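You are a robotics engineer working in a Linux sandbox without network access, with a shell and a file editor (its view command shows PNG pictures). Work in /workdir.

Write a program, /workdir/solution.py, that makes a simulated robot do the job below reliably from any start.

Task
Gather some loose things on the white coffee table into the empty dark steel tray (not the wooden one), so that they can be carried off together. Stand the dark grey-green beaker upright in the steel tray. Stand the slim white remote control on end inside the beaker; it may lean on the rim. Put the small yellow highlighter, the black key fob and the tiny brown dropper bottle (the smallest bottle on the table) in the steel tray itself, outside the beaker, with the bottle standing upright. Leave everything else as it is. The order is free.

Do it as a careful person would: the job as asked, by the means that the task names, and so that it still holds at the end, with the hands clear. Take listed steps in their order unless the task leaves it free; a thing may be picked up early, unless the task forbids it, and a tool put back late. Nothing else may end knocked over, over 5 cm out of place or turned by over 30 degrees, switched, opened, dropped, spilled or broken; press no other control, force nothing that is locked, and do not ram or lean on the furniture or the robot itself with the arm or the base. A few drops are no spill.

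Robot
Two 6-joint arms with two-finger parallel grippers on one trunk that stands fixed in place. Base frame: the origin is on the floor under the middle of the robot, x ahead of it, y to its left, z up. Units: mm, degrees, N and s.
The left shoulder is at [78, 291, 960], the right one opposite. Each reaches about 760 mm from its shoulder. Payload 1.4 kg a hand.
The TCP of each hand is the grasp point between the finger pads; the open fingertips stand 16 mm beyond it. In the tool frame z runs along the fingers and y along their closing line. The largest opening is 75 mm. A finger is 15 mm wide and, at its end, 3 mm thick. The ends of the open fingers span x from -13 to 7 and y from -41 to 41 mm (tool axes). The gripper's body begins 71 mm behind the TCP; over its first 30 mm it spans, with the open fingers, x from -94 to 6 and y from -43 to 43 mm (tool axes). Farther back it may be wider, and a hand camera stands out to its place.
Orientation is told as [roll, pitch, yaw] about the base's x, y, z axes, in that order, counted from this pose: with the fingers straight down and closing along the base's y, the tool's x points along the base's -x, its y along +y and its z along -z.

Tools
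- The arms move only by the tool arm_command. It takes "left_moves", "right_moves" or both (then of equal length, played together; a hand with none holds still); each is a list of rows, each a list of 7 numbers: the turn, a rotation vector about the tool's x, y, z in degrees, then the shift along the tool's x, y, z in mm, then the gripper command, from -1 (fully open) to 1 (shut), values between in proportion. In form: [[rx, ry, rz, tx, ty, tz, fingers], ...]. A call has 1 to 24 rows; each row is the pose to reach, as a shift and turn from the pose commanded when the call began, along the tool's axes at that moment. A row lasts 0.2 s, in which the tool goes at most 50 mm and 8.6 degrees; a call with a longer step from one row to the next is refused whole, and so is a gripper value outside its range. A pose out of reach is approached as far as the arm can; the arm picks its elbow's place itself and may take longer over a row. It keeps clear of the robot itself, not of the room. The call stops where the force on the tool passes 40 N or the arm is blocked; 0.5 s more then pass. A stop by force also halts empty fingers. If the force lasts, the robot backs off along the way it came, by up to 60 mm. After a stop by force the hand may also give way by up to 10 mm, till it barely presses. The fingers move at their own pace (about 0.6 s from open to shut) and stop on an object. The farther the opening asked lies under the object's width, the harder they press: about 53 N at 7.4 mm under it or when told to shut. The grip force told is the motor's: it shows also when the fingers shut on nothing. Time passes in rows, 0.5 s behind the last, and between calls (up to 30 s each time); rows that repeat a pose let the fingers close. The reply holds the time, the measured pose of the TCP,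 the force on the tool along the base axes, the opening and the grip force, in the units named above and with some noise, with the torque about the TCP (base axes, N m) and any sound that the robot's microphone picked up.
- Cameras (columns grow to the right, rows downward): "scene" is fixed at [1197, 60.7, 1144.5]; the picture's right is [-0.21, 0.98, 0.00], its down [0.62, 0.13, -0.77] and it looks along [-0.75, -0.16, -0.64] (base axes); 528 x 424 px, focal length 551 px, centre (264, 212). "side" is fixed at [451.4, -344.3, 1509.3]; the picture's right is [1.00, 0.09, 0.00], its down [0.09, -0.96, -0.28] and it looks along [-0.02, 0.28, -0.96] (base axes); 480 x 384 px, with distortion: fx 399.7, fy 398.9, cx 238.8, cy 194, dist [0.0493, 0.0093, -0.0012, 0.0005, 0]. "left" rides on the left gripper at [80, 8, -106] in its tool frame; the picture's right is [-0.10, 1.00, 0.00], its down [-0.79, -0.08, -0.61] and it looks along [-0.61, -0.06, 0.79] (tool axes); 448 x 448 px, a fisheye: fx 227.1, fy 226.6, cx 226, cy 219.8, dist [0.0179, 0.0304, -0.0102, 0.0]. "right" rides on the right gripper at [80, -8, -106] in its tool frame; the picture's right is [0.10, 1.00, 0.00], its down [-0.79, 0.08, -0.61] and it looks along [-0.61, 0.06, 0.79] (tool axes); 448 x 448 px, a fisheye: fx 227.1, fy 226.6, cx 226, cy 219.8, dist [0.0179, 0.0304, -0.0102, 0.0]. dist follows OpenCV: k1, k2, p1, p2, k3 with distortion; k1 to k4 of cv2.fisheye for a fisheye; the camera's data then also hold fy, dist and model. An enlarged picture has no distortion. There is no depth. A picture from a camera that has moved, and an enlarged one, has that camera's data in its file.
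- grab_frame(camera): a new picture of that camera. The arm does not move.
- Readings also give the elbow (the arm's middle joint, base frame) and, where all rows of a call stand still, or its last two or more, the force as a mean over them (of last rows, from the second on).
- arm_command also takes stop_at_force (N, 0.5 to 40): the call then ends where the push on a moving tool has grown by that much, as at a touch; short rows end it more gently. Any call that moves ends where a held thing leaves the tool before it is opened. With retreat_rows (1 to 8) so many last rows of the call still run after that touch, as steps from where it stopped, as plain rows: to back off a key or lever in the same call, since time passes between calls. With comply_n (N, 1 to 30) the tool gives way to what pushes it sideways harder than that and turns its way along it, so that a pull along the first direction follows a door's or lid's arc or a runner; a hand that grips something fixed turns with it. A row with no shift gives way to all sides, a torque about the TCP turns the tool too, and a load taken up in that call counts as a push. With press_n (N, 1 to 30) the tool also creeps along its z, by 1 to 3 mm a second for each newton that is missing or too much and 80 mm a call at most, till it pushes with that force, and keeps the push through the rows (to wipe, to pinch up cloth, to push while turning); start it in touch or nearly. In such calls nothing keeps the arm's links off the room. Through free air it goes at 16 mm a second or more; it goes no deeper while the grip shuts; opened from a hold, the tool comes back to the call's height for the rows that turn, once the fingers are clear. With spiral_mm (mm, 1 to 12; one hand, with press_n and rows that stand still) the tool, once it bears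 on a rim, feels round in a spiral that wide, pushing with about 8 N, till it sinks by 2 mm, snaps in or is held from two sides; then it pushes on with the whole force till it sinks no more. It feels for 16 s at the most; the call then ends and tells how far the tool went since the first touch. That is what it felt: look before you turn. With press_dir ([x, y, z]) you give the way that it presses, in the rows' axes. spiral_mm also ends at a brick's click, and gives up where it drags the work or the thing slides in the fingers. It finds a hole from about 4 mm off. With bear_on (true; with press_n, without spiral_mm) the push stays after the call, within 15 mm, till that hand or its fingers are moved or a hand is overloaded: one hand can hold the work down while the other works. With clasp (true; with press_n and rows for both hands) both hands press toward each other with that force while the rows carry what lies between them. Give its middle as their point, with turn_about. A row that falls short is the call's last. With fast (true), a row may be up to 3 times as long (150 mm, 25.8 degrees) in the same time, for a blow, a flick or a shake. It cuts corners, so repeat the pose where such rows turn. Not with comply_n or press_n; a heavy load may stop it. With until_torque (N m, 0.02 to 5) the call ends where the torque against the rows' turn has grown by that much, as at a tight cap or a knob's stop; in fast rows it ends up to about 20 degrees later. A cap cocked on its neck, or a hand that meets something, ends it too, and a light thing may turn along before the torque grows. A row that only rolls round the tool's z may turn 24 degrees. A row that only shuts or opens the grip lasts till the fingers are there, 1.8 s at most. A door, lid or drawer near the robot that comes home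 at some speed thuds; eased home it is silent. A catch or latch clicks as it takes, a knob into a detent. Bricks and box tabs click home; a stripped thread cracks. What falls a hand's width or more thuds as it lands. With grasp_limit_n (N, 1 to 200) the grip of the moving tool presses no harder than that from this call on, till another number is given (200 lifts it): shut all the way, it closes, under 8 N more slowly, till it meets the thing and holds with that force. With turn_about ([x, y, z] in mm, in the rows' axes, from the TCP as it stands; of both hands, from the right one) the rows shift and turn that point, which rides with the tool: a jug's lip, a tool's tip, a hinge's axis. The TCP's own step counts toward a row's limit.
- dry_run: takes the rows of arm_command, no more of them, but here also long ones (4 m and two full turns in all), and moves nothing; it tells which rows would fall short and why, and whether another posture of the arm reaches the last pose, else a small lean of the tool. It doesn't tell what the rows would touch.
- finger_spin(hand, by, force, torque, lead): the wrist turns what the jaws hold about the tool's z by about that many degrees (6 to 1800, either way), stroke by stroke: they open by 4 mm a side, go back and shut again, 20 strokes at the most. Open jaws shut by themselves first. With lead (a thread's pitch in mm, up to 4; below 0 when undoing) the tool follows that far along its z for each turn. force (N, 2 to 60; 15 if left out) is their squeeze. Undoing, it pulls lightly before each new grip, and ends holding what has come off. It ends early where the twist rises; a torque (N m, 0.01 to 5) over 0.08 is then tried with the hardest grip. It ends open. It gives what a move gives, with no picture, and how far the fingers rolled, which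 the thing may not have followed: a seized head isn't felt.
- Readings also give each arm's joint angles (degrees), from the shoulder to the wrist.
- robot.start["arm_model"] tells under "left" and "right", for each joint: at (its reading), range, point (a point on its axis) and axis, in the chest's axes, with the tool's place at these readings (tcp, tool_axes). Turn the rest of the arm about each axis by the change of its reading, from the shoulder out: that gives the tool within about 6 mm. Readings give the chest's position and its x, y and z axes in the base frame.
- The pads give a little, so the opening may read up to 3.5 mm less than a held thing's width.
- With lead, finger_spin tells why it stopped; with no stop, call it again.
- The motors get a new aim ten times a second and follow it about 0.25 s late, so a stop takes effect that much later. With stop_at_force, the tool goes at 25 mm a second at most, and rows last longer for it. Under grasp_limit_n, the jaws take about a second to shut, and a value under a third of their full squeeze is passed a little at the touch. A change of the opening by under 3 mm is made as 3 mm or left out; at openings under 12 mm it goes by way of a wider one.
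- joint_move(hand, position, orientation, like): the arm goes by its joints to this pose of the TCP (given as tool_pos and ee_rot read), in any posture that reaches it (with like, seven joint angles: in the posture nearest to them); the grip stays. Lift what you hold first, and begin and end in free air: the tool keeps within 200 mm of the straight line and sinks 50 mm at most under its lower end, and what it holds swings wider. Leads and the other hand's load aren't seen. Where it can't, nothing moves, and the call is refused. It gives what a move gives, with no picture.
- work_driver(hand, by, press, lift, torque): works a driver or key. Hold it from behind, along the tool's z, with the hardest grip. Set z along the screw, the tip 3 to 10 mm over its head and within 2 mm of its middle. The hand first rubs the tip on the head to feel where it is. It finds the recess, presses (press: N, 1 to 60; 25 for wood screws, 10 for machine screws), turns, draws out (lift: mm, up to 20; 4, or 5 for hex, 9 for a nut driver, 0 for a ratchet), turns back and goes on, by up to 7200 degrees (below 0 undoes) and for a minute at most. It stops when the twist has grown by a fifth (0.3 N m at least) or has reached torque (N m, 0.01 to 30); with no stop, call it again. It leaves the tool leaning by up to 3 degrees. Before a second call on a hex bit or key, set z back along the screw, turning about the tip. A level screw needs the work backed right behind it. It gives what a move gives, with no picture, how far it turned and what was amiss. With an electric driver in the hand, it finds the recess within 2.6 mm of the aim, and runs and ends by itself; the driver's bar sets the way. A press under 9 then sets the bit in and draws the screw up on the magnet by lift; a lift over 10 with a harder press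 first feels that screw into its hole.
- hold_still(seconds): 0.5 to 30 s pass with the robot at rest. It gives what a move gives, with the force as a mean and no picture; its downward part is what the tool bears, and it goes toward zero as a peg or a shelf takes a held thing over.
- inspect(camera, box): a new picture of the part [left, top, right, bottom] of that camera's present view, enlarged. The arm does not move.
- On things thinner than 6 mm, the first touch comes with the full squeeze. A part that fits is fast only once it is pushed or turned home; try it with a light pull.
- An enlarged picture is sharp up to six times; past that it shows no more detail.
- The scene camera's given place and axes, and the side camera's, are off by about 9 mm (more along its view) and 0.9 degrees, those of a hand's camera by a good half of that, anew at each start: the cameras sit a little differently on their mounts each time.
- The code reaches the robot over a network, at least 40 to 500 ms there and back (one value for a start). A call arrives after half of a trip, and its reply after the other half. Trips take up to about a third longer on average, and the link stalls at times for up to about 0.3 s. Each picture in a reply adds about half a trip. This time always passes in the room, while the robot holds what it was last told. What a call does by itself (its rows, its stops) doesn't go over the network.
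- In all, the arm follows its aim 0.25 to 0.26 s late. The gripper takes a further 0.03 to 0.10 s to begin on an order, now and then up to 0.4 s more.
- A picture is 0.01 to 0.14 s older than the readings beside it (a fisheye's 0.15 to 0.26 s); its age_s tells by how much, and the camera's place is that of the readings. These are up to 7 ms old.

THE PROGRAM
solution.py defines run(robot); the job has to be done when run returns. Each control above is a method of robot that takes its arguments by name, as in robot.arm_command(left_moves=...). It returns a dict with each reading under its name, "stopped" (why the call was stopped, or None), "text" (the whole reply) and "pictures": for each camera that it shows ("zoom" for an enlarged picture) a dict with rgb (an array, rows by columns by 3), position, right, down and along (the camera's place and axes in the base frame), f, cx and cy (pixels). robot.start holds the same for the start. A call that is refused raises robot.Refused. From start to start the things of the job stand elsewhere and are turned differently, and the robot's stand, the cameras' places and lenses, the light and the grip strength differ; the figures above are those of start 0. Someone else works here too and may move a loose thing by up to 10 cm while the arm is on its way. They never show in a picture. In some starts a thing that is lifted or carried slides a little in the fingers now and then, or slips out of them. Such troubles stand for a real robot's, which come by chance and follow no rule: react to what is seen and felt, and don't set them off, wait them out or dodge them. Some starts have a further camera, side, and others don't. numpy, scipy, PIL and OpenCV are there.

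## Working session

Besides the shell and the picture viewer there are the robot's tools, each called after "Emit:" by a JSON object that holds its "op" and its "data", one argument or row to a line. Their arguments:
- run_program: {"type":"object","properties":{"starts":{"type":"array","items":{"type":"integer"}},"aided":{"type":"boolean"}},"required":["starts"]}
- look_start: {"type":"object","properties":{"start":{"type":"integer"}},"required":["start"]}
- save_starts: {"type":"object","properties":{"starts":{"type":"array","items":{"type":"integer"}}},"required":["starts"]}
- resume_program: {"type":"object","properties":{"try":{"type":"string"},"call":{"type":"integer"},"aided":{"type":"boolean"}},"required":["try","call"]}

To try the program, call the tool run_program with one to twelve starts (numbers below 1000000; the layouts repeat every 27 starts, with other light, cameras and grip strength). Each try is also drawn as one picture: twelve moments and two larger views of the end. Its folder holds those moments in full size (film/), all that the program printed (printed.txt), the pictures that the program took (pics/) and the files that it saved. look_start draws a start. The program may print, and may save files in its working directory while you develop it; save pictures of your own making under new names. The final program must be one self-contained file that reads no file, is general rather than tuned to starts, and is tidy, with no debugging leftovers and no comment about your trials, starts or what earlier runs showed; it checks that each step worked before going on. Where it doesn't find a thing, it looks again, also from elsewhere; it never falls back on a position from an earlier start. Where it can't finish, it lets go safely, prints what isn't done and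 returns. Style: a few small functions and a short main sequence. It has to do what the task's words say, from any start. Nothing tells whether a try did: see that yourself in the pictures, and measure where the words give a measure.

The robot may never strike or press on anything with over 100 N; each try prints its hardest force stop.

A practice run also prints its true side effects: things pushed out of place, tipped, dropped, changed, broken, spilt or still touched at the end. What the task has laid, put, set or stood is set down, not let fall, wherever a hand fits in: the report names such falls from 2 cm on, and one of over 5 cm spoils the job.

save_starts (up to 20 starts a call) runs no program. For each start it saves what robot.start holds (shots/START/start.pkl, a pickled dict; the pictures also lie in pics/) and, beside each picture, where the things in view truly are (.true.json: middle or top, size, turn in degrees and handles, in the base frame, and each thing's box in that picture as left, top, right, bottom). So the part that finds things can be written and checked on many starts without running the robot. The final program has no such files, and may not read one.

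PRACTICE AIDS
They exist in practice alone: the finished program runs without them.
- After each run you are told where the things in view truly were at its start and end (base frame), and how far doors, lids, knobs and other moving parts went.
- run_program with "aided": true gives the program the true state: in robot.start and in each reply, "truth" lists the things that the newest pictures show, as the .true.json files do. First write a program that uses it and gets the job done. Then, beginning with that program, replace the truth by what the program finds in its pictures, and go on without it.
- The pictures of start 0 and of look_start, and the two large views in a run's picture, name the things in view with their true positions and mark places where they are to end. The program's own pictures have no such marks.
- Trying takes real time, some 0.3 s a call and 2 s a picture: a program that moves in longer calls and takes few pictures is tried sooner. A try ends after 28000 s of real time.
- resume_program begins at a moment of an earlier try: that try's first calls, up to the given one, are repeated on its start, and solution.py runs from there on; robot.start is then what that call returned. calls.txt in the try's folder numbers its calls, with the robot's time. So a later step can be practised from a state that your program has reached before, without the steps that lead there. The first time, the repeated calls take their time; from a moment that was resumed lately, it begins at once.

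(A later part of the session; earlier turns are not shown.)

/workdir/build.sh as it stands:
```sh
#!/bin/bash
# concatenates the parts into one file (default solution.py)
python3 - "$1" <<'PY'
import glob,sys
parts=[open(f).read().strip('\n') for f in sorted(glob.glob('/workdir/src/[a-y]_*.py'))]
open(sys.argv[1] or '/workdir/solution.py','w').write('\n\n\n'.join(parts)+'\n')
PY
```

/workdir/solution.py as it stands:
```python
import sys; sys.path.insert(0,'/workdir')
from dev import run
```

```bash
cd /workdir && cat src/f_plan.py src/g_see.py
```

```text
# ---------------------------------------------------------------- keeping clear of the room

CELL, MAP_CORNER, MAP_CELLS = 2.0, np.array([0, -800]), (800, 500)


def cells(points):
    return np.rint((points[..., :2] - MAP_CORNER) / CELL).astype(np.int32)


def hand_points(opening):
    """The fingers, and with some room round them the gripper's body, the wrist and the camera."""
    cuts = [(-16, 5, 3), (-8, 12, 4), (0, 20, 6), (10, 30, 8), (20, 39, 11), (30, 48, 15), (42, 60, 20), (57, 100, 28)]
    fingers = np.concatenate([grid((-7, back), (opening / 2, opening / 2 + thick), (z, z), 20)
                              for z, back, thick in cuts])
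    camera = apply(combine(frame(-86, [-30, -10, 10, 30], 120), frame(pitch=np.arange(0, 360, 45))), [[19, 0, 0]])
    return np.r_[fingers, fingers * [1, -1, 1], grid((-12, 100), (-52, 52), (68, 68), 26), camera[:, 0],
                 grid((-50, 100), (-50, 50), (125, 125), 50), disc(100, 200, 44)[::4]]


def thing_points(name):
    points = corners(MODEL[name], np.eye(4))
    return np.unique(np.round(np.r_[points, points * [.5, 1, 1], points * [0, 1, 1]] / 4), axis=0) * 4


class Terrain:
    """The height of everything on the table, seen from above."""

    def __init__(self, world, without=None):
        self.grown = {0: np.full(MAP_CELLS, TABLE, np.float32)}
        for k in np.linspace(0, 1, 13):
            size = np.array(TRAY_RIM) if k == 0 else (1 - k) * np.array([400, 270]) + k * np.array(TRAY_FLOOR)
            self.fill(apply(world['tray'], outline(*size, 0, corner=50 - 28 * k)), RIM + k * (FLOOR - RIM))
        for name in SIZE.keys() & world.keys() - {without}:
            points = corners(MODEL[name], world[name])
            self.fill(points, points[:, 2].max())
        for points in sum(world['clutter'].values(), []):
            self.fill(points, points[0, 2])

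    def fill(self, points, height):
        cv2.fillConvexPoly(self.grown[0], cv2.convexHull(cells(points)), float(height))

    def above(self, points, margin):
        """How high the lowest of the points is over what stands within `margin` of it."""
        if margin not in self.grown:
            self.grown[margin] = grow(self.grown[0], int(margin / CELL))
        at = cells(points).clip(0, np.array(MAP_CELLS[::-1]) - 1)
        return (points[..., 2] - self.grown[margin][at[..., 1], at[..., 0]]).min(-1)

    def strain(self, points, margins):
        """0 with the widest of the margins round the points, growing as they get less, infinite without any."""
        tight = sum(self.above(points, margin) < -2.5 for margin in margins)
        return np.where(tight < len(margins), tight ** 2, np.inf)


# ---------------------------------------------------------------- ways to hold a thing: poses of the hand and costs

def in_tray(world, pose):
    return bool((abs((inv(world['tray']) @ pose)[:2, 3]) < np.array(TRAY_RIM) / 2 - 15).all())


def surface(world, pose):
    return FLOOR if in_tray(world, pose) else TABLE


def rest_on(poses, points, height):
    """The poses raised or lowered till the lowest of their points is at this height."""
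    return shifted(poses, (height - apply(poses, points)[..., 2].min(-1))[..., None] * UP)


def stretch(hand, poses):
    """The cost of coming near the joints' limits."""
    room = hand.slack(poses)
    return np.where(room > 1.5, np.maximum(8 - room, 0) ** 2 / 8, np.inf)


def across(world, name, along, pitches, rolls=0):
    """Hand poses across the width of a thing that lies, with the fingertips down on the surface."""
    pose = world[name]
    axis = heading(pose if name in FLAT else pose @ frame(pitch=-90))
    poses = combine(frame(*pose[:3, 3], yaw=axis + [0, 180]), frame(along), frame(roll=rolls), frame(pitch=pitches),
                    frame(-2, 0, 9))
    return rest_on(poses, grid((-7, 5), np.array([-.5, .5]) * OPENING[name], (-16, -16), 80), surface(world, pose))


def grasps(world, name, hand):
    """The beaker by its rim, the standing bottle by its body, what lies across its width."""
    pose, turns, pitches = world[name], frame(yaw=np.arange(0, 360, 15)), np.arange(-55, 26, 5)
    if name == 'beaker':
        poses = combine(pose, turns, frame(0, [39.5, -39.5], 54, [-5, 5]), frame(pitch=pitches[2:12]), frame(-8, 0, -4))
    elif lies(name, pose):
        poses = across(world, name, [0, -10, -20], pitches, [0, -8, 8])
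    else:
        poses = combine(pose, turns, frame(pitch=pitches[2:-3]), frame(-4, 0, 4))
    awkward = lies(name, pose) * (gap(poses, pose) / 15 + 40 * abs(poses[:, 2, 1]))
    return poses, 6 * (1 - poses[:, 2, 2]) + awkward + stretch(hand, poses)


def end_grasps(world, name, hand):
    """The remote by one end, so that it hangs down when the fingers point ahead."""
    poses = across(world, name, 50, [10, 15, 20, 25])
    return poses, stretch(hand, poses)


def presses(world, name, hand):
    """One tip of the open fingers on a flat thing's nearer half. That reaches farther than any grasp."""
    length, width, height = SIZE[name]
    ends = shifted(world[name] @ frame([(width - length) / 2, (length - width) / 2]), height / 2 * UP)
    spot = min(ends, key=lambda end: gap(end, hand.shoulder))
    aims = combine(frame(*spot[:3, 3], yaw=bearing(hand, spot) + np.arange(-30, 31, 10)),
                   frame(5, 0, 4, 0, np.arange(-54, -29, 4)))
    poses = np.concatenate([combine(aims, frame(yaw=-side * np.array([0, 20, 40, 60])), frame(7, side * 38.5, 16))
                            for side in (-1, 1)])
    room = hand.slack(poses)
    return poses, np.where(room > -8, np.maximum(5 - room, 0) ** 2, np.inf)


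def as_held(world, name, hand):
    return hand.pose[None], np.zeros(1)


def settling(world, name, hand):
    """The hold as it is, and as if the thing sat askew in it: set down so, on one edge, it settles when let go."""
    most = 20 if name in FLAT else 4
    leans = combine(frame(roll=np.linspace(-.6, .6, 5) * most), frame(pitch=np.linspace(-1, 1, 7) * most))
    grip = inv(world[name]) @ hand.pose
    tips = apply(grip, grid((-7, 5), np.array([-.5, .5]) * OPENING[name], (-16, -16), 80))
    leans = rest_on(leans, np.r_[corners(MODEL[name], np.eye(4)), tips], -SIZE[name][2] / 2)
    return world[name] @ leans @ grip, turn(leans, np.eye(4)) * 4 / most + leans[:, 2, 3].clip(0) / 5


def opening(name, holds):
    return OPEN if holds is presses else OPENING[name]


# ---------------------------------------------------------------- places to put a thing: its poses and costs

HOME = {'bottle': (10, 78), 'highlighter': (-125, -10), 'fob': (-105, 55), 'beaker': (60, -30)}   # wished-for spots


def spots(world, name, hand, places, height, yaws):
    """The thing at those of the places that the hand may reach, and the cost of its nearness to anything else."""
    goals = combine(places[gap(places, hand.shoulder) < 640], frame(yaw=yaws))
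    goals[:, 2, 3] = height + SIZE[name][2] / 2
    return goals, Terrain(world, name).strain(apply(goals, thing_points(name)), (4, 10, 16, 24, 32))


def tray_places(world, name, hand, home=None):
    floor = combine(world['tray'], frame(*grid((-155, 155), (-95, 95), (0, 0), 10).T))
    yaws = np.arange(0, 360, 20) if lies(name, world[name]) else heading(world[name]) + np.arange(-60, 61, 20)
    goals, costs = spots(world, name, hand, floor, FLOOR, yaws)
    costs = costs + gap(goals, world['tray'] @ frame(*home or HOME[name])) / 25
    if name == 'beaker':
        turns = bearing(hand, goals)[:, None] + [-30, -15, 0, 15, 30]
        costs = costs + stretch(hand, frame(goals[:, :1, 3], goals[:, 1:2, 3], FLOOR + 125, 0, -75, turns)).min(1)
    return goals, costs


def corner_cleared(world, name, hand):
    return tray_places(world, name, hand, home=(-110, -70))


def in_beaker(world, name, hand):
    """The remote on end in the beaker, if need be leaning a little."""
    stand = frame(*world['beaker'][:2, 3], FLOOR + 5 + SIZE[name][0] / 2, yaw=np.arange(0, 360, 10))
    goals = combine(stand, frame(pitch=np.add.outer([-90, 90], [0, -5, 5, -10, 10]).ravel()), frame(roll=[0, 180]))
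    return goals, 400 * (1 - abs(goals[:, 2, 0]))


def on_table(world, goals, costs, name):
    """Rule out places nearer to the table's edge than anything has been seen to stand."""
    return goals, np.where(apply(goals, thing_points(name))[..., 0].min(1) > world['edge'], costs, np.inf)


def handy_places(world, name, hand):
    """Places on the table where the thing lies well for its grasp: the remote across the arm, the others along it."""
    around = combine(frame(*world[name][:2, 3]), frame(*grid((-150, 90), (-120, 120), (0, 0), 15).T))
    goals, costs = spots(world, name, hand, around, TABLE, np.arange(0, 360, 20))
    askew = abs(np.sin(np.radians(heading(goals) - bearing(hand, goals) - 90 * (name == 'remote'))))
    wanted = 330 if name == 'remote' else 440
    costs = costs + 20 * askew + abs(gap(goals, hand.shoulder) - wanted) / 15 + gap(goals, world[name]) / 50
    return on_table(world, goals, costs, name)


def nearer_places(world, name, hand):
    """Places nearer to the shoulder, or with more room round them, that the thing can slide to in a straight line."""
    shifts = grid((-200, 60), (-140, 140), (0, 0), 10)
    goals = combine(frame(*shifts.T), world[name])
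    terrain, now = Terrain(world, name), apply(world[name], thing_points(name))
    costs = terrain.strain(now + shifts[:, None], (4, 12, 24, 40)) + 3 * np.max(
        [terrain.strain(now + k * shifts[:, None], (0, 4)) for k in (.2, .4, .6, .8)], 0)
    costs = costs + np.maximum(gap(goals, hand.shoulder) - 400, 0) / 8 + gap(goals, world[name]) / 50
    costs[gap(goals, world[name]) < 30] = np.inf
    return (goals, costs) if in_tray(world, world[name]) else on_table(world, goals, costs, name)


# ---------------------------------------------------------------- choosing the next step

Plan = namedtuple('Plan', 'name hand holds places grasp goal cost')


def change(poses, now):
    """A cost that makes a new plan keep to the pose already taken."""
    return np.minimum(gap(poses, now) + turn(poses, now), 40) / 10


def choose(world, name, hand, holds, places, keep=None):
    """The cheapest pair of a hold and a place for which the hand reaches and fits at both ends, or None."""
    terrain, points = Terrain(world, name), hand_points(opening(name, holds))
    poses, costs = holds(world, name, hand)
    if not hand.load:
        costs = costs + terrain.strain(apply(poses, points), (2, 6, 10, 16, 22))
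        costs = costs + turn(poses, hand.pose) / 100 + change(poses, hand.pose)
        costs = costs + sum(2 * (4 - change(poses, failed)) for failed in world['failed'])
    usable = [i for i in np.argsort(costs)[:100] if costs[i] < np.inf]
    goals, goal_costs = places(world, name, hand)
    goal_costs = goal_costs + (0 if keep is None else change(goals, keep))
    goals, goal_costs = goals[np.isfinite(goal_costs)], goal_costs[np.isfinite(goal_costs)]
    if not usable or not len(goals):
        return None
    grips = inv(world[name]) @ poses[usable]
    totals = np.array([stretch(hand, goals @ grip) + cost + goal_costs for grip, cost in zip(grips, costs[usable])])
    order, plan = np.argsort(totals, axis=None)[:np.isfinite(totals).sum()], None
    for start in range(0, len(order), 500):
        i, j = np.unravel_index(order[start:start + 500], totals.shape)
        if plan and plan.cost <= totals[i[0], j[0]]:
            break
        way = [world[name] + k * (goals[j] - world[name]) for k in ((.25, .5, .75, 1) if holds is presses else (1,))]
        full = totals[i, j] + np.max([terrain.strain(apply(w @ grips[i], points), (2, 6, 12, 20)) for w in way], 0)
        k = full.argmin()
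        if full[k] < (plan.cost if plan else np.inf):
            plan = Plan(name, hand, holds, places, grips[i[k]], goals[j[k]], full[k])
    return plan


def finished(world, name):
    pose = world.get(name)
    if pose is None or not in_tray(world, pose):
        return False
    if name == 'remote':
        return finished(world, 'beaker') and bool(gap(pose, world['beaker']) < 30 and abs(pose[2, 0]) > .8)
    return name in FLAT or not lies(name, pose)


def next_step(world, hands, name):
    """Carry the thing to its place; else make room for it, lay it better on the table or slide it nearer."""
    hand, other = sorted(hands, key=lambda hand: gap(world[name], hand.shoulder))
    final = (end_grasps, in_beaker) if name == 'remote' else (grasps, tray_places)
    plan = choose(world, name, hand, *final)
    placed = [thing for thing in SMALL if finished(world, thing)]
    if not plan and placed and choose({k: v for k, v in world.items() if k not in placed}, name, hand, *final):
        blocker = min(placed, key=lambda thing: gap(world[thing], hand.shoulder))
        plan = choose(world, blocker, other, *(presses, nearer_places) if blocker in FLAT else (grasps, corner_cleared))
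    if not plan and name in FLAT:
        plan = choose(world, name, hand, grasps, handy_places) or choose(world, name, hand, presses, nearer_places)
    return plan


def next_plan(world, hands):
    """The first step that can be made: tall things go before the flat ones beside them, near ones before far ones."""
    flat = sorted({'highlighter', 'fob'} & world.keys(), key=lambda name: gap(world[name], shoulder('left')))
    for name in ['bottle', *flat, 'beaker'] + ['remote'] * finished(world, 'beaker'):
        plan = name in world and not finished(world, name) and next_step(world, hands, name)
        if plan:
            return plan
# ---------------------------------------------------------------- finding the things

SURE = .36      # the least score of a match that is believed
STEEL = .42     # the tray's brightness, counted from the table's


def ground(world, pose):
    """How bright the surface under a thing is."""
    return STEEL if in_tray(world, pose) else 1.0


def distinct(found, count, apart=25):
    """The best matches that are not at the same place."""
    kept = []
    for score, pose in sorted(found, key=lambda match: -match[0]):
        if len(kept) < count and all(gap(pose, other) > apart for _, other in kept):
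            kept.append((score, pose))
    return kept


def find_tray(pic, tilt=0):
    """The steel tray's score and pose in a picture whose camera may be tilted by so many degrees."""
    found, eye = [], frame(*pic.pose[:3, 3])
    for roll, pitch in product({-tilt, 0, tilt}, repeat=2):
        nod = eye @ frame(roll=roll, pitch=pitch) @ inv(eye)
        view = window(pic._replace(pose=nod @ pic.pose), outline(700, 700, RIM, 540), 4.5, LOOK_DOWN)
        score, pose = search(view, MODEL['tray'], frame(540, 0, RIM, yaw=np.arange(-36, 37, 4)))[0]
        found.append((score, inv(nod) @ pose))
    play = [20, 20, 10, tilt, tilt, 5]
    found = [refine(pic, MODEL['tray'], pose, play, (6, 3), axes=LOOK_DOWN) for _, pose in distinct(found, 4, -1)]
    return refine(pic, MODEL['tray'], best(found)[1], play, (1.8,), axes=LOOK_DOWN)


def find_clutter(pic, world, side):
    """The outlines of the wooden tray and of the tins on it, if their warm colours show on this side."""
    view = window(pic, outline(500, 400, RIM - 10, 520, world['tray'][1, 3] + 370 * side), 2.5, LOOK_DOWN)
    plain = window(pic, apply(world['tray'], outline(400, 500, 0)), 5, LOOK_DOWN).rgb.reshape(-1, 3)
    white = np.median(plain[plain.sum(1) > np.percentile(plain.sum(1), 70)], 0)
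    red, green, blue = np.log((cv2.GaussianBlur(view.rgb, (0, 0), 1) + 6.) / (white + 6)).transpose(2, 0, 1)
    warm = view.seen * (red - blue > .35) * (red - green > .12)
    for name in SIZE.keys() & world.keys():
        warm[grow(draw(view, MODEL[name], world[name])[1], 2) > 0] = 0
    patches = cv2.findContours(grow(warm, 1), cv2.RETR_EXTERNAL, cv2.CHAIN_APPROX_NONE)[0]
    patches = [patch[:, 0] for patch in patches if np.ptp(patch[:, 0], axis=0).max() > 50]
    if not patches:
        return []
    edge = view.pose[:3, 3] + ray(view, cv2.convexHull(np.concatenate(patches))[:, 0]) * (view.pose[2, 3] - RIM + 10)
    return [edge + 15 * UP, edge + [28, 28 * side, 235]]


def candidates(pic, world, name, side, toppled=False):
    """Where the thing may be, in the tray or on this side of it, going by a wide picture."""
    height = TABLE + SIZE[name][0 if toppled else 2] / 2
    area = grid((300, 740), world['tray'][1, 3] + side * np.array([-110, 400]), (height, height), 130)
    view = window(pic, area, 1.6 if name in SMALL else 2.5, LOOK_DOWN, margin=40)
    flat = toppled or name in FLAT
    poses = frame(*area.mean(0), 0, 90 * toppled, np.arange(0, 360, 12)) if flat else frame(*area.T)
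    found = [(score, pose) for shade in (1.0, STEEL) for score, pose in search(view, MODEL[name], poses, shade)
             if ground(world, pose) == shade]
    poses = [spun(pose, yaw) for _, pose in distinct(found, 5) for yaw in (0, 180)[:1 + flat]]
    return distinct([refine(pic, MODEL[name], pose, [8, 8, 0, 0, 0, 10 * flat], (2, 1.2), ground(world, pose),
                            level(pose, height)) for pose in poses], 3)


def surroundings(name, pose, doubt):
    return (corners(MODEL[name], pose)[:, None] + doubt * np.r_[np.eye(3), -np.eye(3)]).reshape(-1, 3)


def match(pic, name, pose, doubt, play, shades, pivot=None):
    """Seek the thing within about `doubt` of the pose, before any of these backgrounds: (score, pose)."""
    view, fits = window(pic, surroundings(name, pose, doubt), 1.2), []
    depths = np.outer([-.7, 0, .7], doubt * unit(pose[:3, 3] - pic.pose[:3, 3]))
    tries = [shifted(spun(pose, yaw), depth) for depth in depths for yaw in {-play[5], 0, play[5]}]
    for shade in shades:
        found = [m for m in search(view, MODEL[name], tries, shade) if distance(m[1], pose) < 1.8 * doubt]
        for start in [pose] + [seen for _, seen in distinct(found, 2, 6)]:
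            about = level(start, start[2, 3]) if pivot is None else pivot
            score, seen = refine(pic, MODEL[name], start, play, (2, 1.2), shade, about)
            fits.append((score - .04 * (distance(seen, pose) / doubt) ** 2, seen, shade, about))
    _, seen, shade, about = best(fits)
    return refine(pic, MODEL[name], seen, play, (.6,), shade, about)


def sight(world, hand, name, pose, doubt, behind=()):
    """Look closely for a thing that rests near this pose: (score, pose). The glossy beaker mirrors any background."""
    pic = hand.look(surroundings(name, pose, doubt), behind)
    shades = {1.0, STEEL} if name == 'beaker' else {ground(world, pose)}
    return match(pic, name, pose, doubt, [10, 10, 10, 2, 2, 10 * lies(name, pose)], shades)


def settled(seen, like):
    """The pose `like`, moved and turned on its surface to where the thing was seen."""
    return shifted(spun(like, heading(seen @ inv(like))), (seen - like)[:3, 3] * [1, 1, 0])


def at_height(pic, pose, height):
    """The pose slid along the camera's line of sight to this height."""
    way = (pose - pic.pose)[:3, 3]
    return shifted(pose, way * (height - pose[2, 3]) / way[2])


def tray_from_afar(robot):
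    """The tray's score and pose as the fixed camera shows it."""
    pic = picture(robot.grab_frame(camera='scene')['pictures']['scene'])
    score, pose = find_tray(pic)
    return score, at_height(pic, pose, RIM)


def remote_in_beaker(world, hand):
    """The remote's pose if its white end shows over the beaker's mouth."""
    top = shifted(world['beaker'], 86 * UP)
    pic = hand.look(apply(top, disc(150, 0)))
    _, end = search(window(pic, apply(top, disc(110, 0)), 1.2), REMOTE_END, top @ frame(yaw=np.arange(0, 180, 10)), .6)[0]
    if refine(pic, REMOTE_END, end, [8] * 6, (1.2,), .6)[0] > .47:
        return top @ frame(z=-SIZE['remote'][0] / 2, pitch=90)


def locate(world, hand, name, pic):
    """The thing's pose: where it was last, or else wherever the wide picture shows something like it."""
    def guesses():
        if name in world and not (name == 'remote' and finished(world, name)):
            yield world[name]
        for toppled in (False, True)[:1 + (name == 'bottle')]:
            yield from (pose for score, pose in candidates(pic, world, name, SIDES[hand.side], toppled) if score > .33)

    for guess in guesses():
        score, seen = sight(world, hand, name, guess, 20)
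        if score > SURE + .1 * (name in FLAT):
            return settled(at_height(pic, seen, guess[2, 3]), guess)
    if name == 'remote' and finished(world, 'beaker'):
        return remote_in_beaker(world, hand)


def take_bearings(world, hand, back, aside):
    """Look down from beside the tray's near end, and tell from the tray where the hand truly is.

    Returns the picture, or None if it shows no tray. The fixed camera tells where the tray is, unless it is far out.
    """
    x, y = world['tray'][:2, 3] + [-back, SIDES[hand.side] * aside]
    spots = frame(x - np.arange(0, 150, 15), y, 790, pitch=-5)
    travel(world, hand, spots[np.argmax(hand.slack(spots) > 3)])
    pic = hand.look()
    score, seen = find_tray(pic, 4)
    if score < .33:
        return None
    _, tray = tray_from_afar(hand.robot)
    world['tray'] = tray if gap(tray, seen) < 120 and abs(heading(tray) - heading(seen)) < 9 else level(seen, RIM)
    hand.is_at(world['tray'] @ inv(seen) @ hand.pose)
    return pic._replace(pose=world['tray'] @ inv(seen) @ pic.pose)


def look_round(world, hand, names, spot):
    """Seek the things from one spot, and return the names of those that it did not show."""
    side, pic, missing = SIDES[hand.side], take_bearings(world, hand, *spot), []
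    if pic is None:
        return names
    for name in names:
        elsewhere = name in world and side * (world[name] - world['tray'])[1, 3] < -150
        pose = world[name] if elsewhere else locate(world, hand, name, pic)
        if pose is None:
            missing.append(name)
        else:
            world[name] = pose
            world['edge'] = min(world['edge'], corners(MODEL[name], pose)[:, 0].min())
    world['clutter'][hand.side] = find_clutter(pic, world, side)
    return missing


def survey(world, hands):
    """Find the things anew, first with the first hand; what one spot doesn't show is sought from the others."""
    missing = list(SIZE)
    for spot, (hand, other) in product([(110, 130), (160, 40), (50, 170)], [hands, hands[::-1]]):
        make_way(world, other)
        missing = look_round(world, hand, missing, spot)
        if not missing and other.biases:
            break
    for name in missing:
        world.pop(name, None)
```

```bash
cd /workdir && cat src/h_act.py src/i_main.py; cat t5.py
```

```text
# ---------------------------------------------------------------- handling the things

def raised(pose, height):
    return shifted(pose, max(height - pose[2, 3], 0) * UP)


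def carried(world, hand):
    return [(MODEL[hand.load], world[hand.load])] if hand.load else []


def carry_along(world, hand, before):
    """Keep the load's pose in step with the hand's."""
    if hand.load:
        world[hand.load] = hand.pose @ inv(before) @ world[hand.load]


def travel(world, hand, goal):
    """Go up, across and down to the goal, just so high that the hand and its load pass over everything."""
    terrain, points = Terrain(world, hand.load), hand_points(hand.opening)
    if hand.load:
        points = np.r_[points, apply(inv(hand.pose) @ world[hand.load], thing_points(hand.load))]
    way = np.r_[hand.pose[None], path(hand.pose, goal, step=15)]
    room = 35 if gap(hand.pose, goal) > 80 else 18
    needs = [(way[:, 2, 3] + room - terrain.above(apply(way, points), margin)).max() for margin in (24, 12, 4)]
    height, before = next(need for need in needs if need < needs[-1] + 70), hand.pose
    hand.move(raised(hand.pose, height), raised(goal, height), goal)
    hand.reach(goal)
    carry_along(world, hand, before)


def make_way(world, hand):
    """Take an idle hand up and away from the tray."""
    side = SIDES[hand.side]
    if side * (hand.pose - world['tray'])[1, 3] < 240 or hand.pose[2, 3] < 640:
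        travel(world, hand, frame(380, world['tray'][1, 3] + 330 * side, 820))


def lower(hand, goal, beyond, early=12):
    """Come straight down to the goal, and at most so far beyond it. Tells whether something held the hand up."""
    hand.reach(shifted(goal, (early + 23) * UP))
    hand.move(shifted(goal, early * UP), step=12)
    heights, push = [hand.pose[2, 3]], hand.push
    while heights[-1] > goal[2, 3] + 1.5 - beyond:
        hand.move(shifted(hand.pose, (goal - hand.pose)[:3, 3] * [.4, .4, 0] - 3 * UP))
        heights.append(hand.pose[2, 3])
        if hand.push > push + 15 or len(heights) > 3 and heights[-4] - heights[-1] < 3.5:
            hand.move(shifted(hand.pose, 6 * UP))
            return True
    return False


def over(world, name, hand, pose):
    """The pose from which the hand looks at a thing before it comes down on it."""
    top = corners(MODEL[name], world[name])[:, 2].max()
    return raised(shifted(pose, 45 * UP), top + 35 + pose[2, 3] - apply(pose, hand_points(hand.opening))[:, 2].min())


def approach(world, plan):
    """Bring the hand over the thing and look. What the thing seems to be off is put down to the hand's readings."""
    name, hand = plan.name, plan.hand
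    for attempt in range(4):
        hand.grip(opening(name, plan.holds))
        hover = over(world, name, hand, world[name] @ plan.grasp)
        if attempt and gap(hover, hand.pose) < 20 and turn(hover, hand.pose) < 12:
            break
        travel(world, hand, hover)
        score, seen = sight(world, hand, name, world[name], 35)
        if score < SURE:
            del world[name]
            raise Setback(f'the {name} is not where it was')
        error = (seen - world[name])[:3, 3].clip([-16, -16, -40], [16, 16, 40])
        hand.bias, world[name] = hand.bias + error, settled(shifted(seen, -error), world[name])
        plan = choose(world, name, hand, plan.holds, plan.places)
        if not plan:
            return None
    hand.biases.append(hand.bias)
    travel(world, hand, over(world, name, hand, world[name] @ plan.grasp))
    return plan


def check_load(world, hand):
    """Feel that the thing is in the hand and see how it sits there, unless it is flat and shows only its end."""
    name, pose = hand.load, world[hand.load]
    if abs(hand.opening - (5 if name == 'beaker' else SIZE[name][1])) > 4:
        raise Setback(f'the {name} is not in the hand')
    if name not in FLAT or unit((inv(pose) @ hand.pose @ hand.camera.pose)[:3, 3])[2] > .6:
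        pic = hand.look(surroundings(name, pose, 12), between=name != 'beaker')
        score, seen = match(pic, name, pose, 12, [8, 4, 8, 3, 4, 3], {1.0, STEEL}, hand.pose)
        if score < .25:
            raise Setback(f'the {name} does not sit in the hand as it should')
        world[name] = seen


def pick_up(world, plan):
    name, hand = plan.name, plan.hand
    lower(hand, world[name] @ plan.grasp, 15 * lies(name, world[name]))
    hand.grip(0)
    hand.load, hand.taken_at = name, hand.read
    hand.move(shifted(hand.pose, 40 * UP), step=12)
    world[name] = hand.pose @ inv(plan.grasp)
    check_load(world, hand)


def replan(world, plan):
    """The plan for the thing as it now sits in the hand."""
    holds = as_held if plan.places is in_beaker else settling
    new = choose(world, plan.name, plan.hand, holds, plan.places, keep=plan.goal)
    if not new:
        raise Setback(f'there is no place for the {plan.name} as it is held')
    return new


def release(world, plan):
    name, hand = plan.name, plan.hand
    lower(hand, plan.goal @ plan.grasp, 20, early=20)
    hand.grip(OPENING[name])
    hand.load, world[name] = None, plan.goal
    hand.move(over(world, name, hand, hand.pose), step=12)


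def put_down(world, plan):
    """Carry the thing over its place, see that it and the tray are as they were, and set it down."""
    hand, before = plan.hand, plan.hand.pose
    hand.bias = np.mean(hand.biases, 0)
    carry_along(world, hand, before)
    plan = replan(world, plan)
    travel(world, hand, shifted(plan.goal @ plan.grasp, 60 * UP))
    score, tray = tray_from_afar(hand.robot)
    if score > .3 and gap(tray, world['tray']) > 20:
        raise Setback('the tray is not where it was')
    check_load(world, hand)
    plan = replan(world, plan)
    travel(world, hand, shifted(plan.goal @ plan.grasp, 60 * UP))
    release(world, plan)


def insert(world, plan):
    """Stand the remote in the beaker, which the camera sees past it only from behind and aside."""
    hand = plan.hand
    for back in (100, 30, 30, 30):
        plan = replan(world, plan)
        goal = plan.goal @ plan.grasp
        travel(world, hand, shifted(goal, frame(yaw=heading(goal))[:3, :3] @ [-back, 70 * SIDES[hand.side], 130]))
        check_load(world, hand)
        score, seen = sight(world, hand, 'beaker', world['beaker'], 15 + back / 3, carried(world, hand))
        if score < .25:
            raise Setback('the beaker is not where it was')
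        error = (seen - world['beaker'])[:3, 3]
        hand.bias, world['remote'] = hand.bias + error, shifted(world['remote'], -error)
        if back < 100:
            plan = replan(world, plan)
            travel(world, hand, shifted(plan.goal @ plan.grasp, 138 * UP))
            before = hand.pose
            if not lower(hand, shifted(plan.goal @ plan.grasp, 80 * UP), 0, early=35):
                return release(world, plan)
            hand.move(before)
    raise Setback('the remote does not go into the beaker')


def slide(world, plan):
    """Bend the soft wrist so that a fingertip bears on the thing, and draw it along."""
    name, hand = plan.name, plan.hand
    lower(hand, world[name] @ plan.grasp, 15)
    wrist = frame(*apply(hand.pose, [[44, 0, 240]])[0], yaw=bearing(hand, hand.pose))
    start, way = hand.pose, (plan.goal - world[name])[:3, 3]
    bent = wrist @ frame(pitch=15) @ inv(wrist) @ start
    hand.move(bent, shifted(bent, way), shifted(start, way), shifted(start, way + 50 * UP), step=8)
    world[name] = plan.goal


def confirm(world, hand, name):
    """See, from above the tray's wall, that the thing has come to rest where it was meant to."""
    hand.move(shifted(hand.pose, 70 * UP))
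    score, seen = sight(world, hand, name, world[name], 25)
    if score < SURE:
        del world[name]
        raise Setback(f'the {name} did not come to rest as it should')
    world[name] = settled(seen, world[name])


def recover(world, hand):
    """Set down what the hand still holds, on a free spot or else where it was taken, and lift the hand clear."""
    name = hand.load
    if name and hand.opening > 2:
        plan = choose(world, name, hand, settling, handy_places)
        for goal in ([plan.goal @ plan.grasp] if plan else []) + [hand.as_true(hand.taken_at)]:
            with suppress(Setback):
                travel(world, hand, shifted(goal, 50 * UP))
                lower(hand, goal, 20)
                break
    hand.load = None
    with suppress(Setback):
        if name:
            world.pop(name)
            hand.grip(OPENING[name])
        hand.move(shifted(hand.pose, 60 * UP))
# ---------------------------------------------------------------- the job

def carry_out(world, plan):
    """One step: slide a thing, or carry it. A hold with which it failed is avoided from then on."""
    plan = approach(world, plan)
    if not plan:
        return
    world['failed'].append(world[plan.name] @ plan.grasp)
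    if plan.holds is presses:
        slide(world, plan)
    else:
        pick_up(world, plan)
        (insert if plan.places is in_beaker else put_down)(world, plan)
    if plan.places is not in_beaker:
        confirm(world, plan.hand, plan.name)
    world['failed'].pop()


def run(robot):
    hands = [Hand(robot, side) for side in ('right', 'left')]
    world = {'tray': tray_from_afar(robot)[1], 'edge': np.inf, 'failed': [],
             'clutter': {side: [outline(900, 800, 740, 450, 400 * sign)] for side, sign in SIDES.items()}}
    for hand in hands:
        hand.calibrate()
    plan = None
    for _ in range(24):
        try:
            plan = plan and next_plan(world, hands)
            if not plan:
                survey(world, hands)
                plan = next_plan(world, hands)
            if not plan:
                break
            hands.sort(key=lambda hand: hand is not plan.hand)
            make_way(world, hands[1])
            carry_out(world, plan)
        except Setback as trouble:
            print(trouble)
            recover(world, hands[0])
            plan = None
    undone = [name for name in SIZE if not finished(world, name)]
    print('Not in place: ' + ', '.join(undone) if undone else 'Everything is in the tray.')
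from dv import *
from tr import truth
class Stub:
    def __init__(s,side): s.side=side; s.pose=frame(450,150*SIDES[side],800); s.bias=np.zeros(3); s.load=None
    shoulder=property(lambda s: shifted(shoulder(s.side),-s.bias))
    def slack(s,p): return slack(s.side,shifted(p,s.bias))
def world_of(n):
    t=truth(n); T=list(t.values()); w={k:true_pose(T,k) for k in NAME}
    bx,by=w['bottle'][:2,3]; 
    tin=[v for k,v in t.items() if k=='tall red tea tin']
    if tin: bx,by=tin[0]['centre'][0]-87,tin[0]['centre'][1]-195
    w['clutter']={'left':[outline(500,500,490,bx+245,by+115+250),outline(450,450,700,bx+245,by+115+250)]}
    w['failed']=[]; w['edge']=w['bottle'][0,3]-14
    return w
if __name__=='__main__':
  for a in sys.argv[1:]:
    n=int(a); w=world_of(n%27); s=f'{n}: '; t0=time.time(); hands=[Stub('left'),Stub('right')]
    if n>=27:
        for h in hands: h.bias=np.random.default_rng(n).normal(0,7,3)
    for i in range(14):
        p=next_plan(w,hands)
        if not p: break
        H=p.goal@p.grasp; G=w[p.name]@p.grasp; w[p.name]=p.goal
        s+=f"{p.hand.side[0].upper()}{p.name[:3]}:{p.places.__name__[:4]}({p.cost:.0f}) "
    print(s,'OK' if all(finished(w,k) for k in SIZE) else 'FAIL',round(time.time()-t0),flush=True)
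```

```bash
cd /workdir && ./build.sh && cp -r src v/src_021 && head -5 solution.py && cat dev.py && cat lg.sh
```

```text
"""Gather the beaker, remote control, highlighter, key fob and dropper bottle into the steel tray.

Poses are 4 x 4 matrices in the base frame, in mm and degrees. A hand's frame has its origin at the TCP, z back up
the fingers, y along their closing line and x away from the camera. A thing's frame has its origin at its middle.
"""
# dev wrapper: logs the program's steps to out.txt, pictures to log.pkl / sheet*.jpg
from dv import *
import dv, traceback
G=vars(dv); LOG=[]; IMS=[]; S={}
def P(*a): print(*a,file=S['f'],flush=True)
def N(p): return '['+' '.join(f'{v:.0f}' for v in numbers(p))+']'
def V(v): return '['+' '.join(f'{x:.1f}' for x in v)+']'
def wrap(owner,name):
    def deco(fn):
        get=(lambda:G[name]) if owner is None else (lambda:getattr(owner,name)); orig=get()
        new=lambda *a,**k: fn(orig,*a,**k)
        if owner is None: G[name]=new
        else: setattr(owner,name,new)
    return deco
class Spy:
    def __init__(s,r): s.r=r; s.start=r.start; s.Refused=r.Refused; s.n=0; s.truth=r.start.get('truth')
    def __getattr__(s,k):
        def call(**kw):
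            s.n+=1; t0=time.time(); x=getattr(s.r,k)(**kw); S['T'][k]=S['T'].get(k,0)+time.time()-t0
            if s.n>S['max']: raise SystemError('too long')
            if x.get('truth'): s.truth=x['truth']
            t=x.get('text','')
            for l in t.split('\n'):
                if any(w in l.lower() for w in('sound','heard','thud','fell short','left the')): P('   !!',s.n,l[:200])
            if x.get('stopped'): P('   !! stopped',s.n,x['stopped'])
            return x
        return call
def tru(name):
    try:
        t=[t for t in S['r'].truth if t['name']==NAME[name] and 'centre' in t][0]
        return f"true {t['centre']} y{t['yaw']:.0f} h{t['foot_top_z'][1]-t['foot_top_z'][0]:.0f}"
    except Exception: return ''
def show(pic,model,pose,txt):
    im=(bright(pic.rgb)*(.6+.4*pic.seen[...,None])).astype(np.uint8); overlay(pic,model,pose,im)
    im=cv2.resize(im[::-1,::-1],(224,224),interpolation=cv2.INTER_AREA); cv2.putText(im,f'{len(LOG)} {txt}',(2,14),0,.5,(255,255,0),1); IMS.append(im)
@wrap(Hand,'look')
def _(f,h,*a,**k):
    S['pic']=f(h,*a,**k); S['hp']=h.pose; S['h']=h; return S['pic']
def keep(kind,**k):
    LOG.append(dict(kind=kind,pic=tuple(S['pic']),hand=S['hp'],call=S['r'].n,truth=S['r'].truth,**k))
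@wrap(None,'match')
def _(f,pic,name,pose,doubt,play,shades,pivot=None):
    s,p=f(pic,name,pose,doubt,play,shades,pivot); who=sys._getframe(2).f_code.co_name
    if who=='sight': who=sys._getframe(3).f_code.co_name
    show(pic,MODEL[name],p,f'{who[:5]} {name[:3]} {s:.2f}'); h=S['h']
    if pivot is None: txt=f'{N(p)} d{V(np.r_[(p-pose)[:3,3],numbers(p@inv(pose))[3:]])}'
    else: txt=f'{N(p)} in{N(inv(pivot)@pose)}>{N(inv(pivot)@p)} op {h.opening:.1f}'
    P(f'  #{len(LOG)} c{S["r"].n} {who} {name[:4]} {s:.2f} {txt}',tru(name))
    keep(who,name=name,pose=pose,fit=p,score=s,shades=shades,doubt=doubt,play=play,opening=h.opening); return s,p
@wrap(None,'find_tray')
def _(f,pic,tilt=0):
    s,p=f(pic,tilt)
    if tilt: show(pic,MODEL['tray'],p,f'tray {s:.2f}'); P(f' #{len(LOG)} c{S["r"].n} tray {s:.2f} {N(p)}'); keep('tray',fit=p,score=s)
    else:
        S['afar']=f'afar {s:.2f} {N(at_height(pic,p,RIM))[:-1]}]'
        if sys._getframe(3).f_code.co_name=='put_down':
            S['pic']=pic; show(pic._replace(),MODEL['tray'],p,f'afar {s:.2f}'); P(f'  #{len(LOG)}',S['afar']); keep('afar',fit=p,score=s)
    return s,p
@wrap(None,'take_bearings')
def _(f,world,h,*a):
    p=f(world,h,*a); P('   ',h.side,S['afar'],'bias',V(h.bias),V(Rotation.from_matrix(h.tilt).as_rotvec(degrees=True)),tru('tray')); return p
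@wrap(None,'refine')
def _(f,*a,**k):
    S['last']=f(*a,**k); return S['last']
@wrap(None,'remote_in_beaker')
def _(f,world,h):
    p=f(world,h); s,e=S['last']; show(S['pic'],REMOTE_END,e,f'end {s:.2f}'); P(f'  #{len(LOG)} c{S["r"].n} remote end {s:.2f}',tru('remote')); keep('end',fit=e,score=s); return p
@wrap(None,'replan')
def _(f,world,p):
    q=f(world,p); H=q.goal@q.grasp; P(f'   replan cost {q.cost:.0f} hand {N(H)} thing {N(H@inv(p.hand.pose)@world[p.name])} bias {V(p.hand.bias)}'); return q
@wrap(Hand,'send')
def _(f,h,steps):
    b=h.pose; f(h,steps); S.setdefault('tr',[]).append(f'{(h.pose-b)[2,3]:.0f}/{h.push:.0f}')
@wrap(None,'lower')
def _(f,h,goal,beyond,early=12):
    S['tr']=[]; t=f(h,goal,beyond,early); P(f'  c{S["r"].n} lower {N(goal)} off {V((numbers(h.pose)-numbers(goal))[:3])} {"touch" if t else "free"} slack {h.slack(h.pose):.0f}',*S['tr'][-8:])
    if early>30 and S['r'].truth:
        S['r'].grab_frame(camera=h.side); P('     entry',tru('remote'),tru('beaker'))
    return t
@wrap(None,'approach')
def _(f,world,p):
    P(f'c{S["r"].n} t{time.time()-S["t"]:.0f} PLAN {p.hand.side} {p.name} {p.places.__name__} cost {p.cost:.0f} from {N(world[p.name]@p.grasp)} to {N(p.goal@p.grasp)}')
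    return f(world,p)
@wrap(Hand,'calibrate')
def _(f,h):
    f(h); P(h.side,'mount',V(h.mount[:3,3]))
G['print']=lambda *a: (P('>>',*a),print(*a))
def run(robot,fn=None):
    S.update(T={},max=900,f=open('out.txt','w'),r=Spy(robot),t=time.time()); LOG.clear(); IMS.clear()
    try: (fn or dv.run)(S['r'])
    except Exception: P(traceback.format_exc())
    P(f'end c{S["r"].n} t{time.time()-S["t"]:.0f} cpu{time.process_time():.0f}',{k:round(v) for k,v in S['T'].items()})
    pickle.dump(LOG,open('log.pkl','wb'))
    for i in range(0,len(IMS),42): mont(IMS[i:i+42],7,f'sheet{i//42}.jpg')
#!/bin/bash
# compact log: without survey lines unless -a
if [ "$2" = -a ]; then cat runs/$1*/out.txt; else grep -v -e ' locate ' -e '^ #' -e 'mount' runs/$1*/out.txt; fi | sed -e 's/ true \[/ T[/' -e 's/\.0\b//g' -e 's/-0\b/0/g' -e 's/, / /g' | cut -c1-190
```

Emit:
{"op": "run_program", "data": {
  "starts": [122,125,128,130],
  "aided": false
}}

```text
start 122: the program ran to its end; ended at 585 s after 393 calls; force stops 0; side effects: none; picture: runs/022_start122/film.png
truly, at the start (base frame, mm): dark green beaker middle [651.0, -245.0, 479.0], turned 156.0 degrees; steel tray top [490.0, -40.0, 427.0], turned -90.0 degrees; remote control middle [504.0, -289.0, 433.0], turned 136.0 degrees; tea cup top [651.0, -245.0, 430.0], turned 156.0 degrees; small highlighter middle [454.0, 222.0, 431.0], turned 126.0 degrees; key fob middle [588.0, 161.0, 432.0], turned 118.0 degrees; dropper bottle middle [330.0, 190.0, 459.0], turned -90.0 degrees; tall red tea tin lid middle [417.0, 385.0, 667.0], turned -92.0 degrees; lid middle [330.0, 190.0, 488.0], turned -90.0 degrees; tall red tea tin middle [417.0, 385.0, 569.0], turned -92.0 degrees; round red tea caddy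 lid middle [586.0, 374.0, 634.0], turned -90.0 degrees; orange tea tin lid middle [414.0, 479.0, 630.0], turned -92.0 degrees; steel tray middle [490.0, -40.0, 449.0], turned -90.0 degrees; round red tea caddy middle [586.0, 374.0, 548.0], turned -90.0 degrees; slim red tea caddy lid middle [539.0, 461.0, 614.0], turned -90.0 degrees; orange tea tin middle [414.0, 479.0, 548.0], turned -92.0 degrees
truly, at the end (base frame, mm): dark green beaker middle [558.0, -61.0, 483.0], turned 138.0 degrees; steel tray top [490.0, -39.0, 427.0], turned -90.0 degrees; remote control middle [564.0, -61.0, 501.0], turned 1.0 degrees; tea cup top [558.0, -61.0, 434.0], turned 138.0 degrees; small highlighter middle [386.0, 8.0, 435.0], turned 20.0 degrees; key fob middle [399.0, -64.0, 436.0], turned 159.0 degrees; dropper bottle middle [487.0, 27.0, 463.0], turned -111.0 degrees; tall red tea tin lid middle [417.0, 385.0, 667.0], turned -92.0 degrees; orange tea tin lid middle [414.0, 479.0, 630.0], turned -92.0 degrees; tall red tea tin middle [417.0, 385.0, 569.0], turned -92.0 degrees; round red tea caddy lid middle [586.0, 374.0, 634.0], turned -90.0 degrees; slim red tea caddy lid middle [539.0, 461.0, 614.0], turned -90.0 degrees; orange tea tin middle [414.0, 479.0, 548.0], turned -92.0 degrees; round red tea caddy middle [586.0, 374.0, 548.0], turned -90.0 degrees; lid middle [487.0, 27.0, 492.0], turned -111.0 degrees; slim red tea caddy middle [539.0, 461.0, 537.0], turned -90.0 degrees
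the right arm was stopped: stopped in row 4 (right hand): the held thing left the tool; the commanded pose is now the measured one
Everything is in the tray.

start 125: the program ran to its end; ended at 1151 s after 950 calls; force stops 0; side effects: none; picture: runs/022_start125/film.png
truly, at the start (base frame, mm): dark green beaker middle [658.0, -367.0, 479.0], turned 168.0 degrees; steel tray top [590.0, -90.0, 427.0], turned -90.0 degrees; remote control middle [499.0, -353.0, 433.0], turned -87.0 degrees; tea cup top [658.0, -367.0, 430.0], turned 168.0 degrees; small highlighter middle [473.0, 206.0, 431.0], turned 52.0 degrees; key fob middle [617.0, 119.0, 432.0], turned 157.0 degrees; dropper bottle middle [430.0, 140.0, 459.0], turned -90.0 degrees; lid middle [430.0, 140.0, 488.0], turned -90.0 degrees; tall red tea tin lid middle [517.0, 335.0, 667.0], turned -92.0 degrees; tall red tea tin middle [517.0, 335.0, 569.0], turned -92.0 degrees; steel tray middle [590.0, -90.0, 449.0], turned -90.0 degrees; orange tea tin lid middle [514.0, 429.0, 630.0], turned -92.0 degrees; round red tea caddy lid middle [686.0, 324.0, 634.0], turned -90.0 degrees; orange tea tin middle [514.0, 429.0, 548.0], turned -92.0 degrees; round red tea caddy middle [686.0, 324.0, 548.0], turned -90.0 degrees; slim red tea caddy lid middle [639.0, 412.0, 614.0], turned -90.0 degrees
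truly, at the end (base frame, mm): dark green beaker middle [654.0, -140.0, 483.0], turned -139.0 degrees; steel tray top [620.0, -112.0, 427.0], turned -87.0 degrees; remote control middle [658.0, -137.0, 501.0], turned -149.0 degrees; tea cup top [654.0, -140.0, 434.0], turned -139.0 degrees; small highlighter middle [447.0, -98.0, 435.0], turned -86.0 degrees; key fob middle [493.0, -56.0, 436.0], turned 121.0 degrees; dropper bottle middle [524.0, -173.0, 463.0], turned -91.0 degrees; tall red tea tin lid middle [517.0, 335.0, 667.0], turned -92.0 degrees; lid middle [524.0, -173.0, 492.0], turned -91.0 degrees; orange tea tin lid middle [514.0, 429.0, 630.0], turned -92.0 degrees; tall red tea tin middle [517.0, 335.0, 569.0], turned -92.0 degrees; round red tea caddy lid middle [686.0, 324.0, 634.0], turned -90.0 degrees; orange tea tin middle [514.0, 429.0, 548.0], turned -92.0 degrees; slim red tea caddy lid middle [639.0, 412.0, 614.0], turned -90.0 degrees; steel tray middle [620.0, -112.0, 449.0], turned -87.0 degrees; round red tea caddy middle [686.0, 324.0, 548.0], turned -90.0 degrees
the highlighter is not in the hand
the tray is not where it was
the highlighter did not come to rest as it should
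the left arm was stopped: stopped in row 4 (left hand): the held thing left the tool; the commanded pose is now the measured one
the right arm was stopped: stopped in row 4 (right hand): the held thing left the tool; the commanded pose is now the measured one
the right arm was stopped: stopped in row 4 (right hand): the held thing left the tool; the commanded pose is now the measured one
Everything is in the tray.

start 128: the program ran to its end; ended at 390 s after 293 calls; force stops 0; side effects: none; picture: runs/022_start128/film.png
truly, at the start (base frame, mm): dark green beaker middle [637.0, -360.0, 479.0], turned -139.0 degrees; steel tray top [501.0, -103.0, 427.0], turned 91.0 degrees; remote control middle [393.0, -425.0, 433.0], turned -43.0 degrees; tea cup top [637.0, -360.0, 430.0], turned -139.0 degrees; small highlighter middle [427.0, 160.0, 431.0], turned 92.0 degrees; key fob middle [649.0, 181.0, 432.0], turned -33.0 degrees; dropper bottle middle [380.0, 140.0, 459.0], turned -90.0 degrees; lid middle [380.0, 140.0, 488.0], turned -90.0 degrees; tall red tea tin lid middle [467.0, 335.0, 667.0], turned -92.0 degrees; tall red tea tin middle [467.0, 335.0, 569.0], turned -92.0 degrees; steel tray middle [501.0, -103.0, 449.0], turned 91.0 degrees; round red tea caddy lid middle [636.0, 324.0, 634.0], turned -90.0 degrees; orange tea tin lid middle [464.0, 429.0, 630.0], turned -92.0 degrees; round red tea caddy middle [636.0, 324.0, 548.0], turned -90.0 degrees; orange tea tin middle [464.0, 429.0, 548.0], turned -92.0 degrees; slim red tea caddy lid middle [589.0, 411.0, 614.0], turned -90.0 degrees
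truly, at the end (base frame, mm): dark green beaker middle [558.0, -135.0, 483.0], turned -139.0 degrees; steel tray top [501.0, -103.0, 427.0], turned 91.0 degrees; remote control middle [393.0, -425.0, 433.0], turned -43.0 degrees; tea cup top [558.0, -135.0, 434.0], turned -139.0 degrees; small highlighter middle [386.0, -64.0, 435.0], turned 61.0 degrees; key fob middle [434.0, -136.0, 436.0], turned -100.0 degrees; dropper bottle middle [444.0, -43.0, 463.0], turned -128.0 degrees; tall red tea tin lid middle [467.0, 335.0, 667.0], turned -92.0 degrees; orange tea tin lid middle [464.0, 429.0, 630.0], turned -92.0 degrees; tall red tea tin middle [467.0, 335.0, 569.0], turned -92.0 degrees; round red tea caddy lid middle [636.0, 324.0, 634.0], turned -90.0 degrees; slim red tea caddy lid middle [589.0, 411.0, 614.0], turned -90.0 degrees; lid middle [444.0, -43.0, 492.0], turned -128.0 degrees; orange tea tin middle [464.0, 429.0, 548.0], turned -92.0 degrees; round red tea caddy middle [636.0, 324.0, 548.0], turned -90.0 degrees; slim red tea caddy middle [589.0, 411.0, 537.0], turned -90.0 degrees
the fob did not come to rest as it should
Not in place: remote

start 130: the program ran to its end; ended at 514 s after 392 calls; force stops 0; side effects: none; picture: runs/022_start130/film.png
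truly, at the start (base frame, mm): dark green beaker middle [615.0, -319.0, 479.0], turned 22.0 degrees; steel tray top [495.0, 18.0, 427.0], turned 90.0 degrees; remote control middle [378.0, -308.0, 433.0], turned -101.0 degrees; tea cup top [615.0, -319.0, 430.0], turned 22.0 degrees; small highlighter middle [410.0, 234.0, 431.0], turned -44.0 degrees; key fob middle [641.0, 231.0, 432.0], turned 14.0 degrees; dropper bottle middle [330.0, 190.0, 459.0], turned -90.0 degrees; lid middle [330.0, 190.0, 488.0], turned -90.0 degrees; tall red tea tin lid middle [417.0, 385.0, 667.0], turned -92.0 degrees; steel tray middle [495.0, 18.0, 449.0], turned 90.0 degrees; tall red tea tin middle [417.0, 385.0, 569.0], turned -92.0 degrees; round red tea caddy lid middle [586.0, 374.0, 634.0], turned -90.0 degrees; round red tea caddy middle [586.0, 374.0, 548.0], turned -90.0 degrees; orange tea tin lid middle [414.0, 479.0, 630.0], turned -92.0 degrees; orange tea tin middle [414.0, 479.0, 548.0], turned -92.0 degrees; slim red tea caddy middle [539.0, 462.0, 537.0], turned -90.0 degrees
truly, at the end (base frame, mm): dark green beaker middle [539.0, -30.0, 483.0], turned 35.0 degrees; steel tray top [499.0, 18.0, 427.0], turned 89.0 degrees; remote control middle [547.0, -33.0, 501.0], turned -21.0 degrees; tea cup top [539.0, -30.0, 434.0], turned 35.0 degrees; small highlighter middle [371.0, 7.0, 435.0], turned 59.0 degrees; key fob middle [401.0, 80.0, 436.0], turned 0.0 degrees; dropper bottle middle [479.0, 70.0, 463.0], turned -52.0 degrees; tall red tea tin lid middle [417.0, 385.0, 667.0], turned -92.0 degrees; orange tea tin lid middle [414.0, 479.0, 630.0], turned -92.0 degrees; tall red tea tin middle [417.0, 385.0, 569.0], turned -92.0 degrees; round red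 tea caddy lid middle [586.0, 374.0, 634.0], turned -90.0 degrees; slim red tea caddy lid middle [539.0, 462.0, 614.0], turned -90.0 degrees; orange tea tin middle [414.0, 479.0, 548.0], turned -92.0 degrees; slim red tea caddy middle [539.0, 462.0, 537.0], turned -90.0 degrees; round red tea caddy middle [586.0, 374.0, 548.0], turned -90.0 degrees; lid middle [479.0, 70.0, 492.0], turned -52.0 degrees
truly, parts that move: coffee table drawer slides from 0 (shut) to 320 (open) mm: 0 at the start, 0 to 0 on the way, 0 at the end
the fob did not come to rest as it should
the left arm was stopped: stopped in row 24 (left hand): the arm was blocked (hand on something outside); the commanded pose is now the measured one
Everything is in the tray.
```

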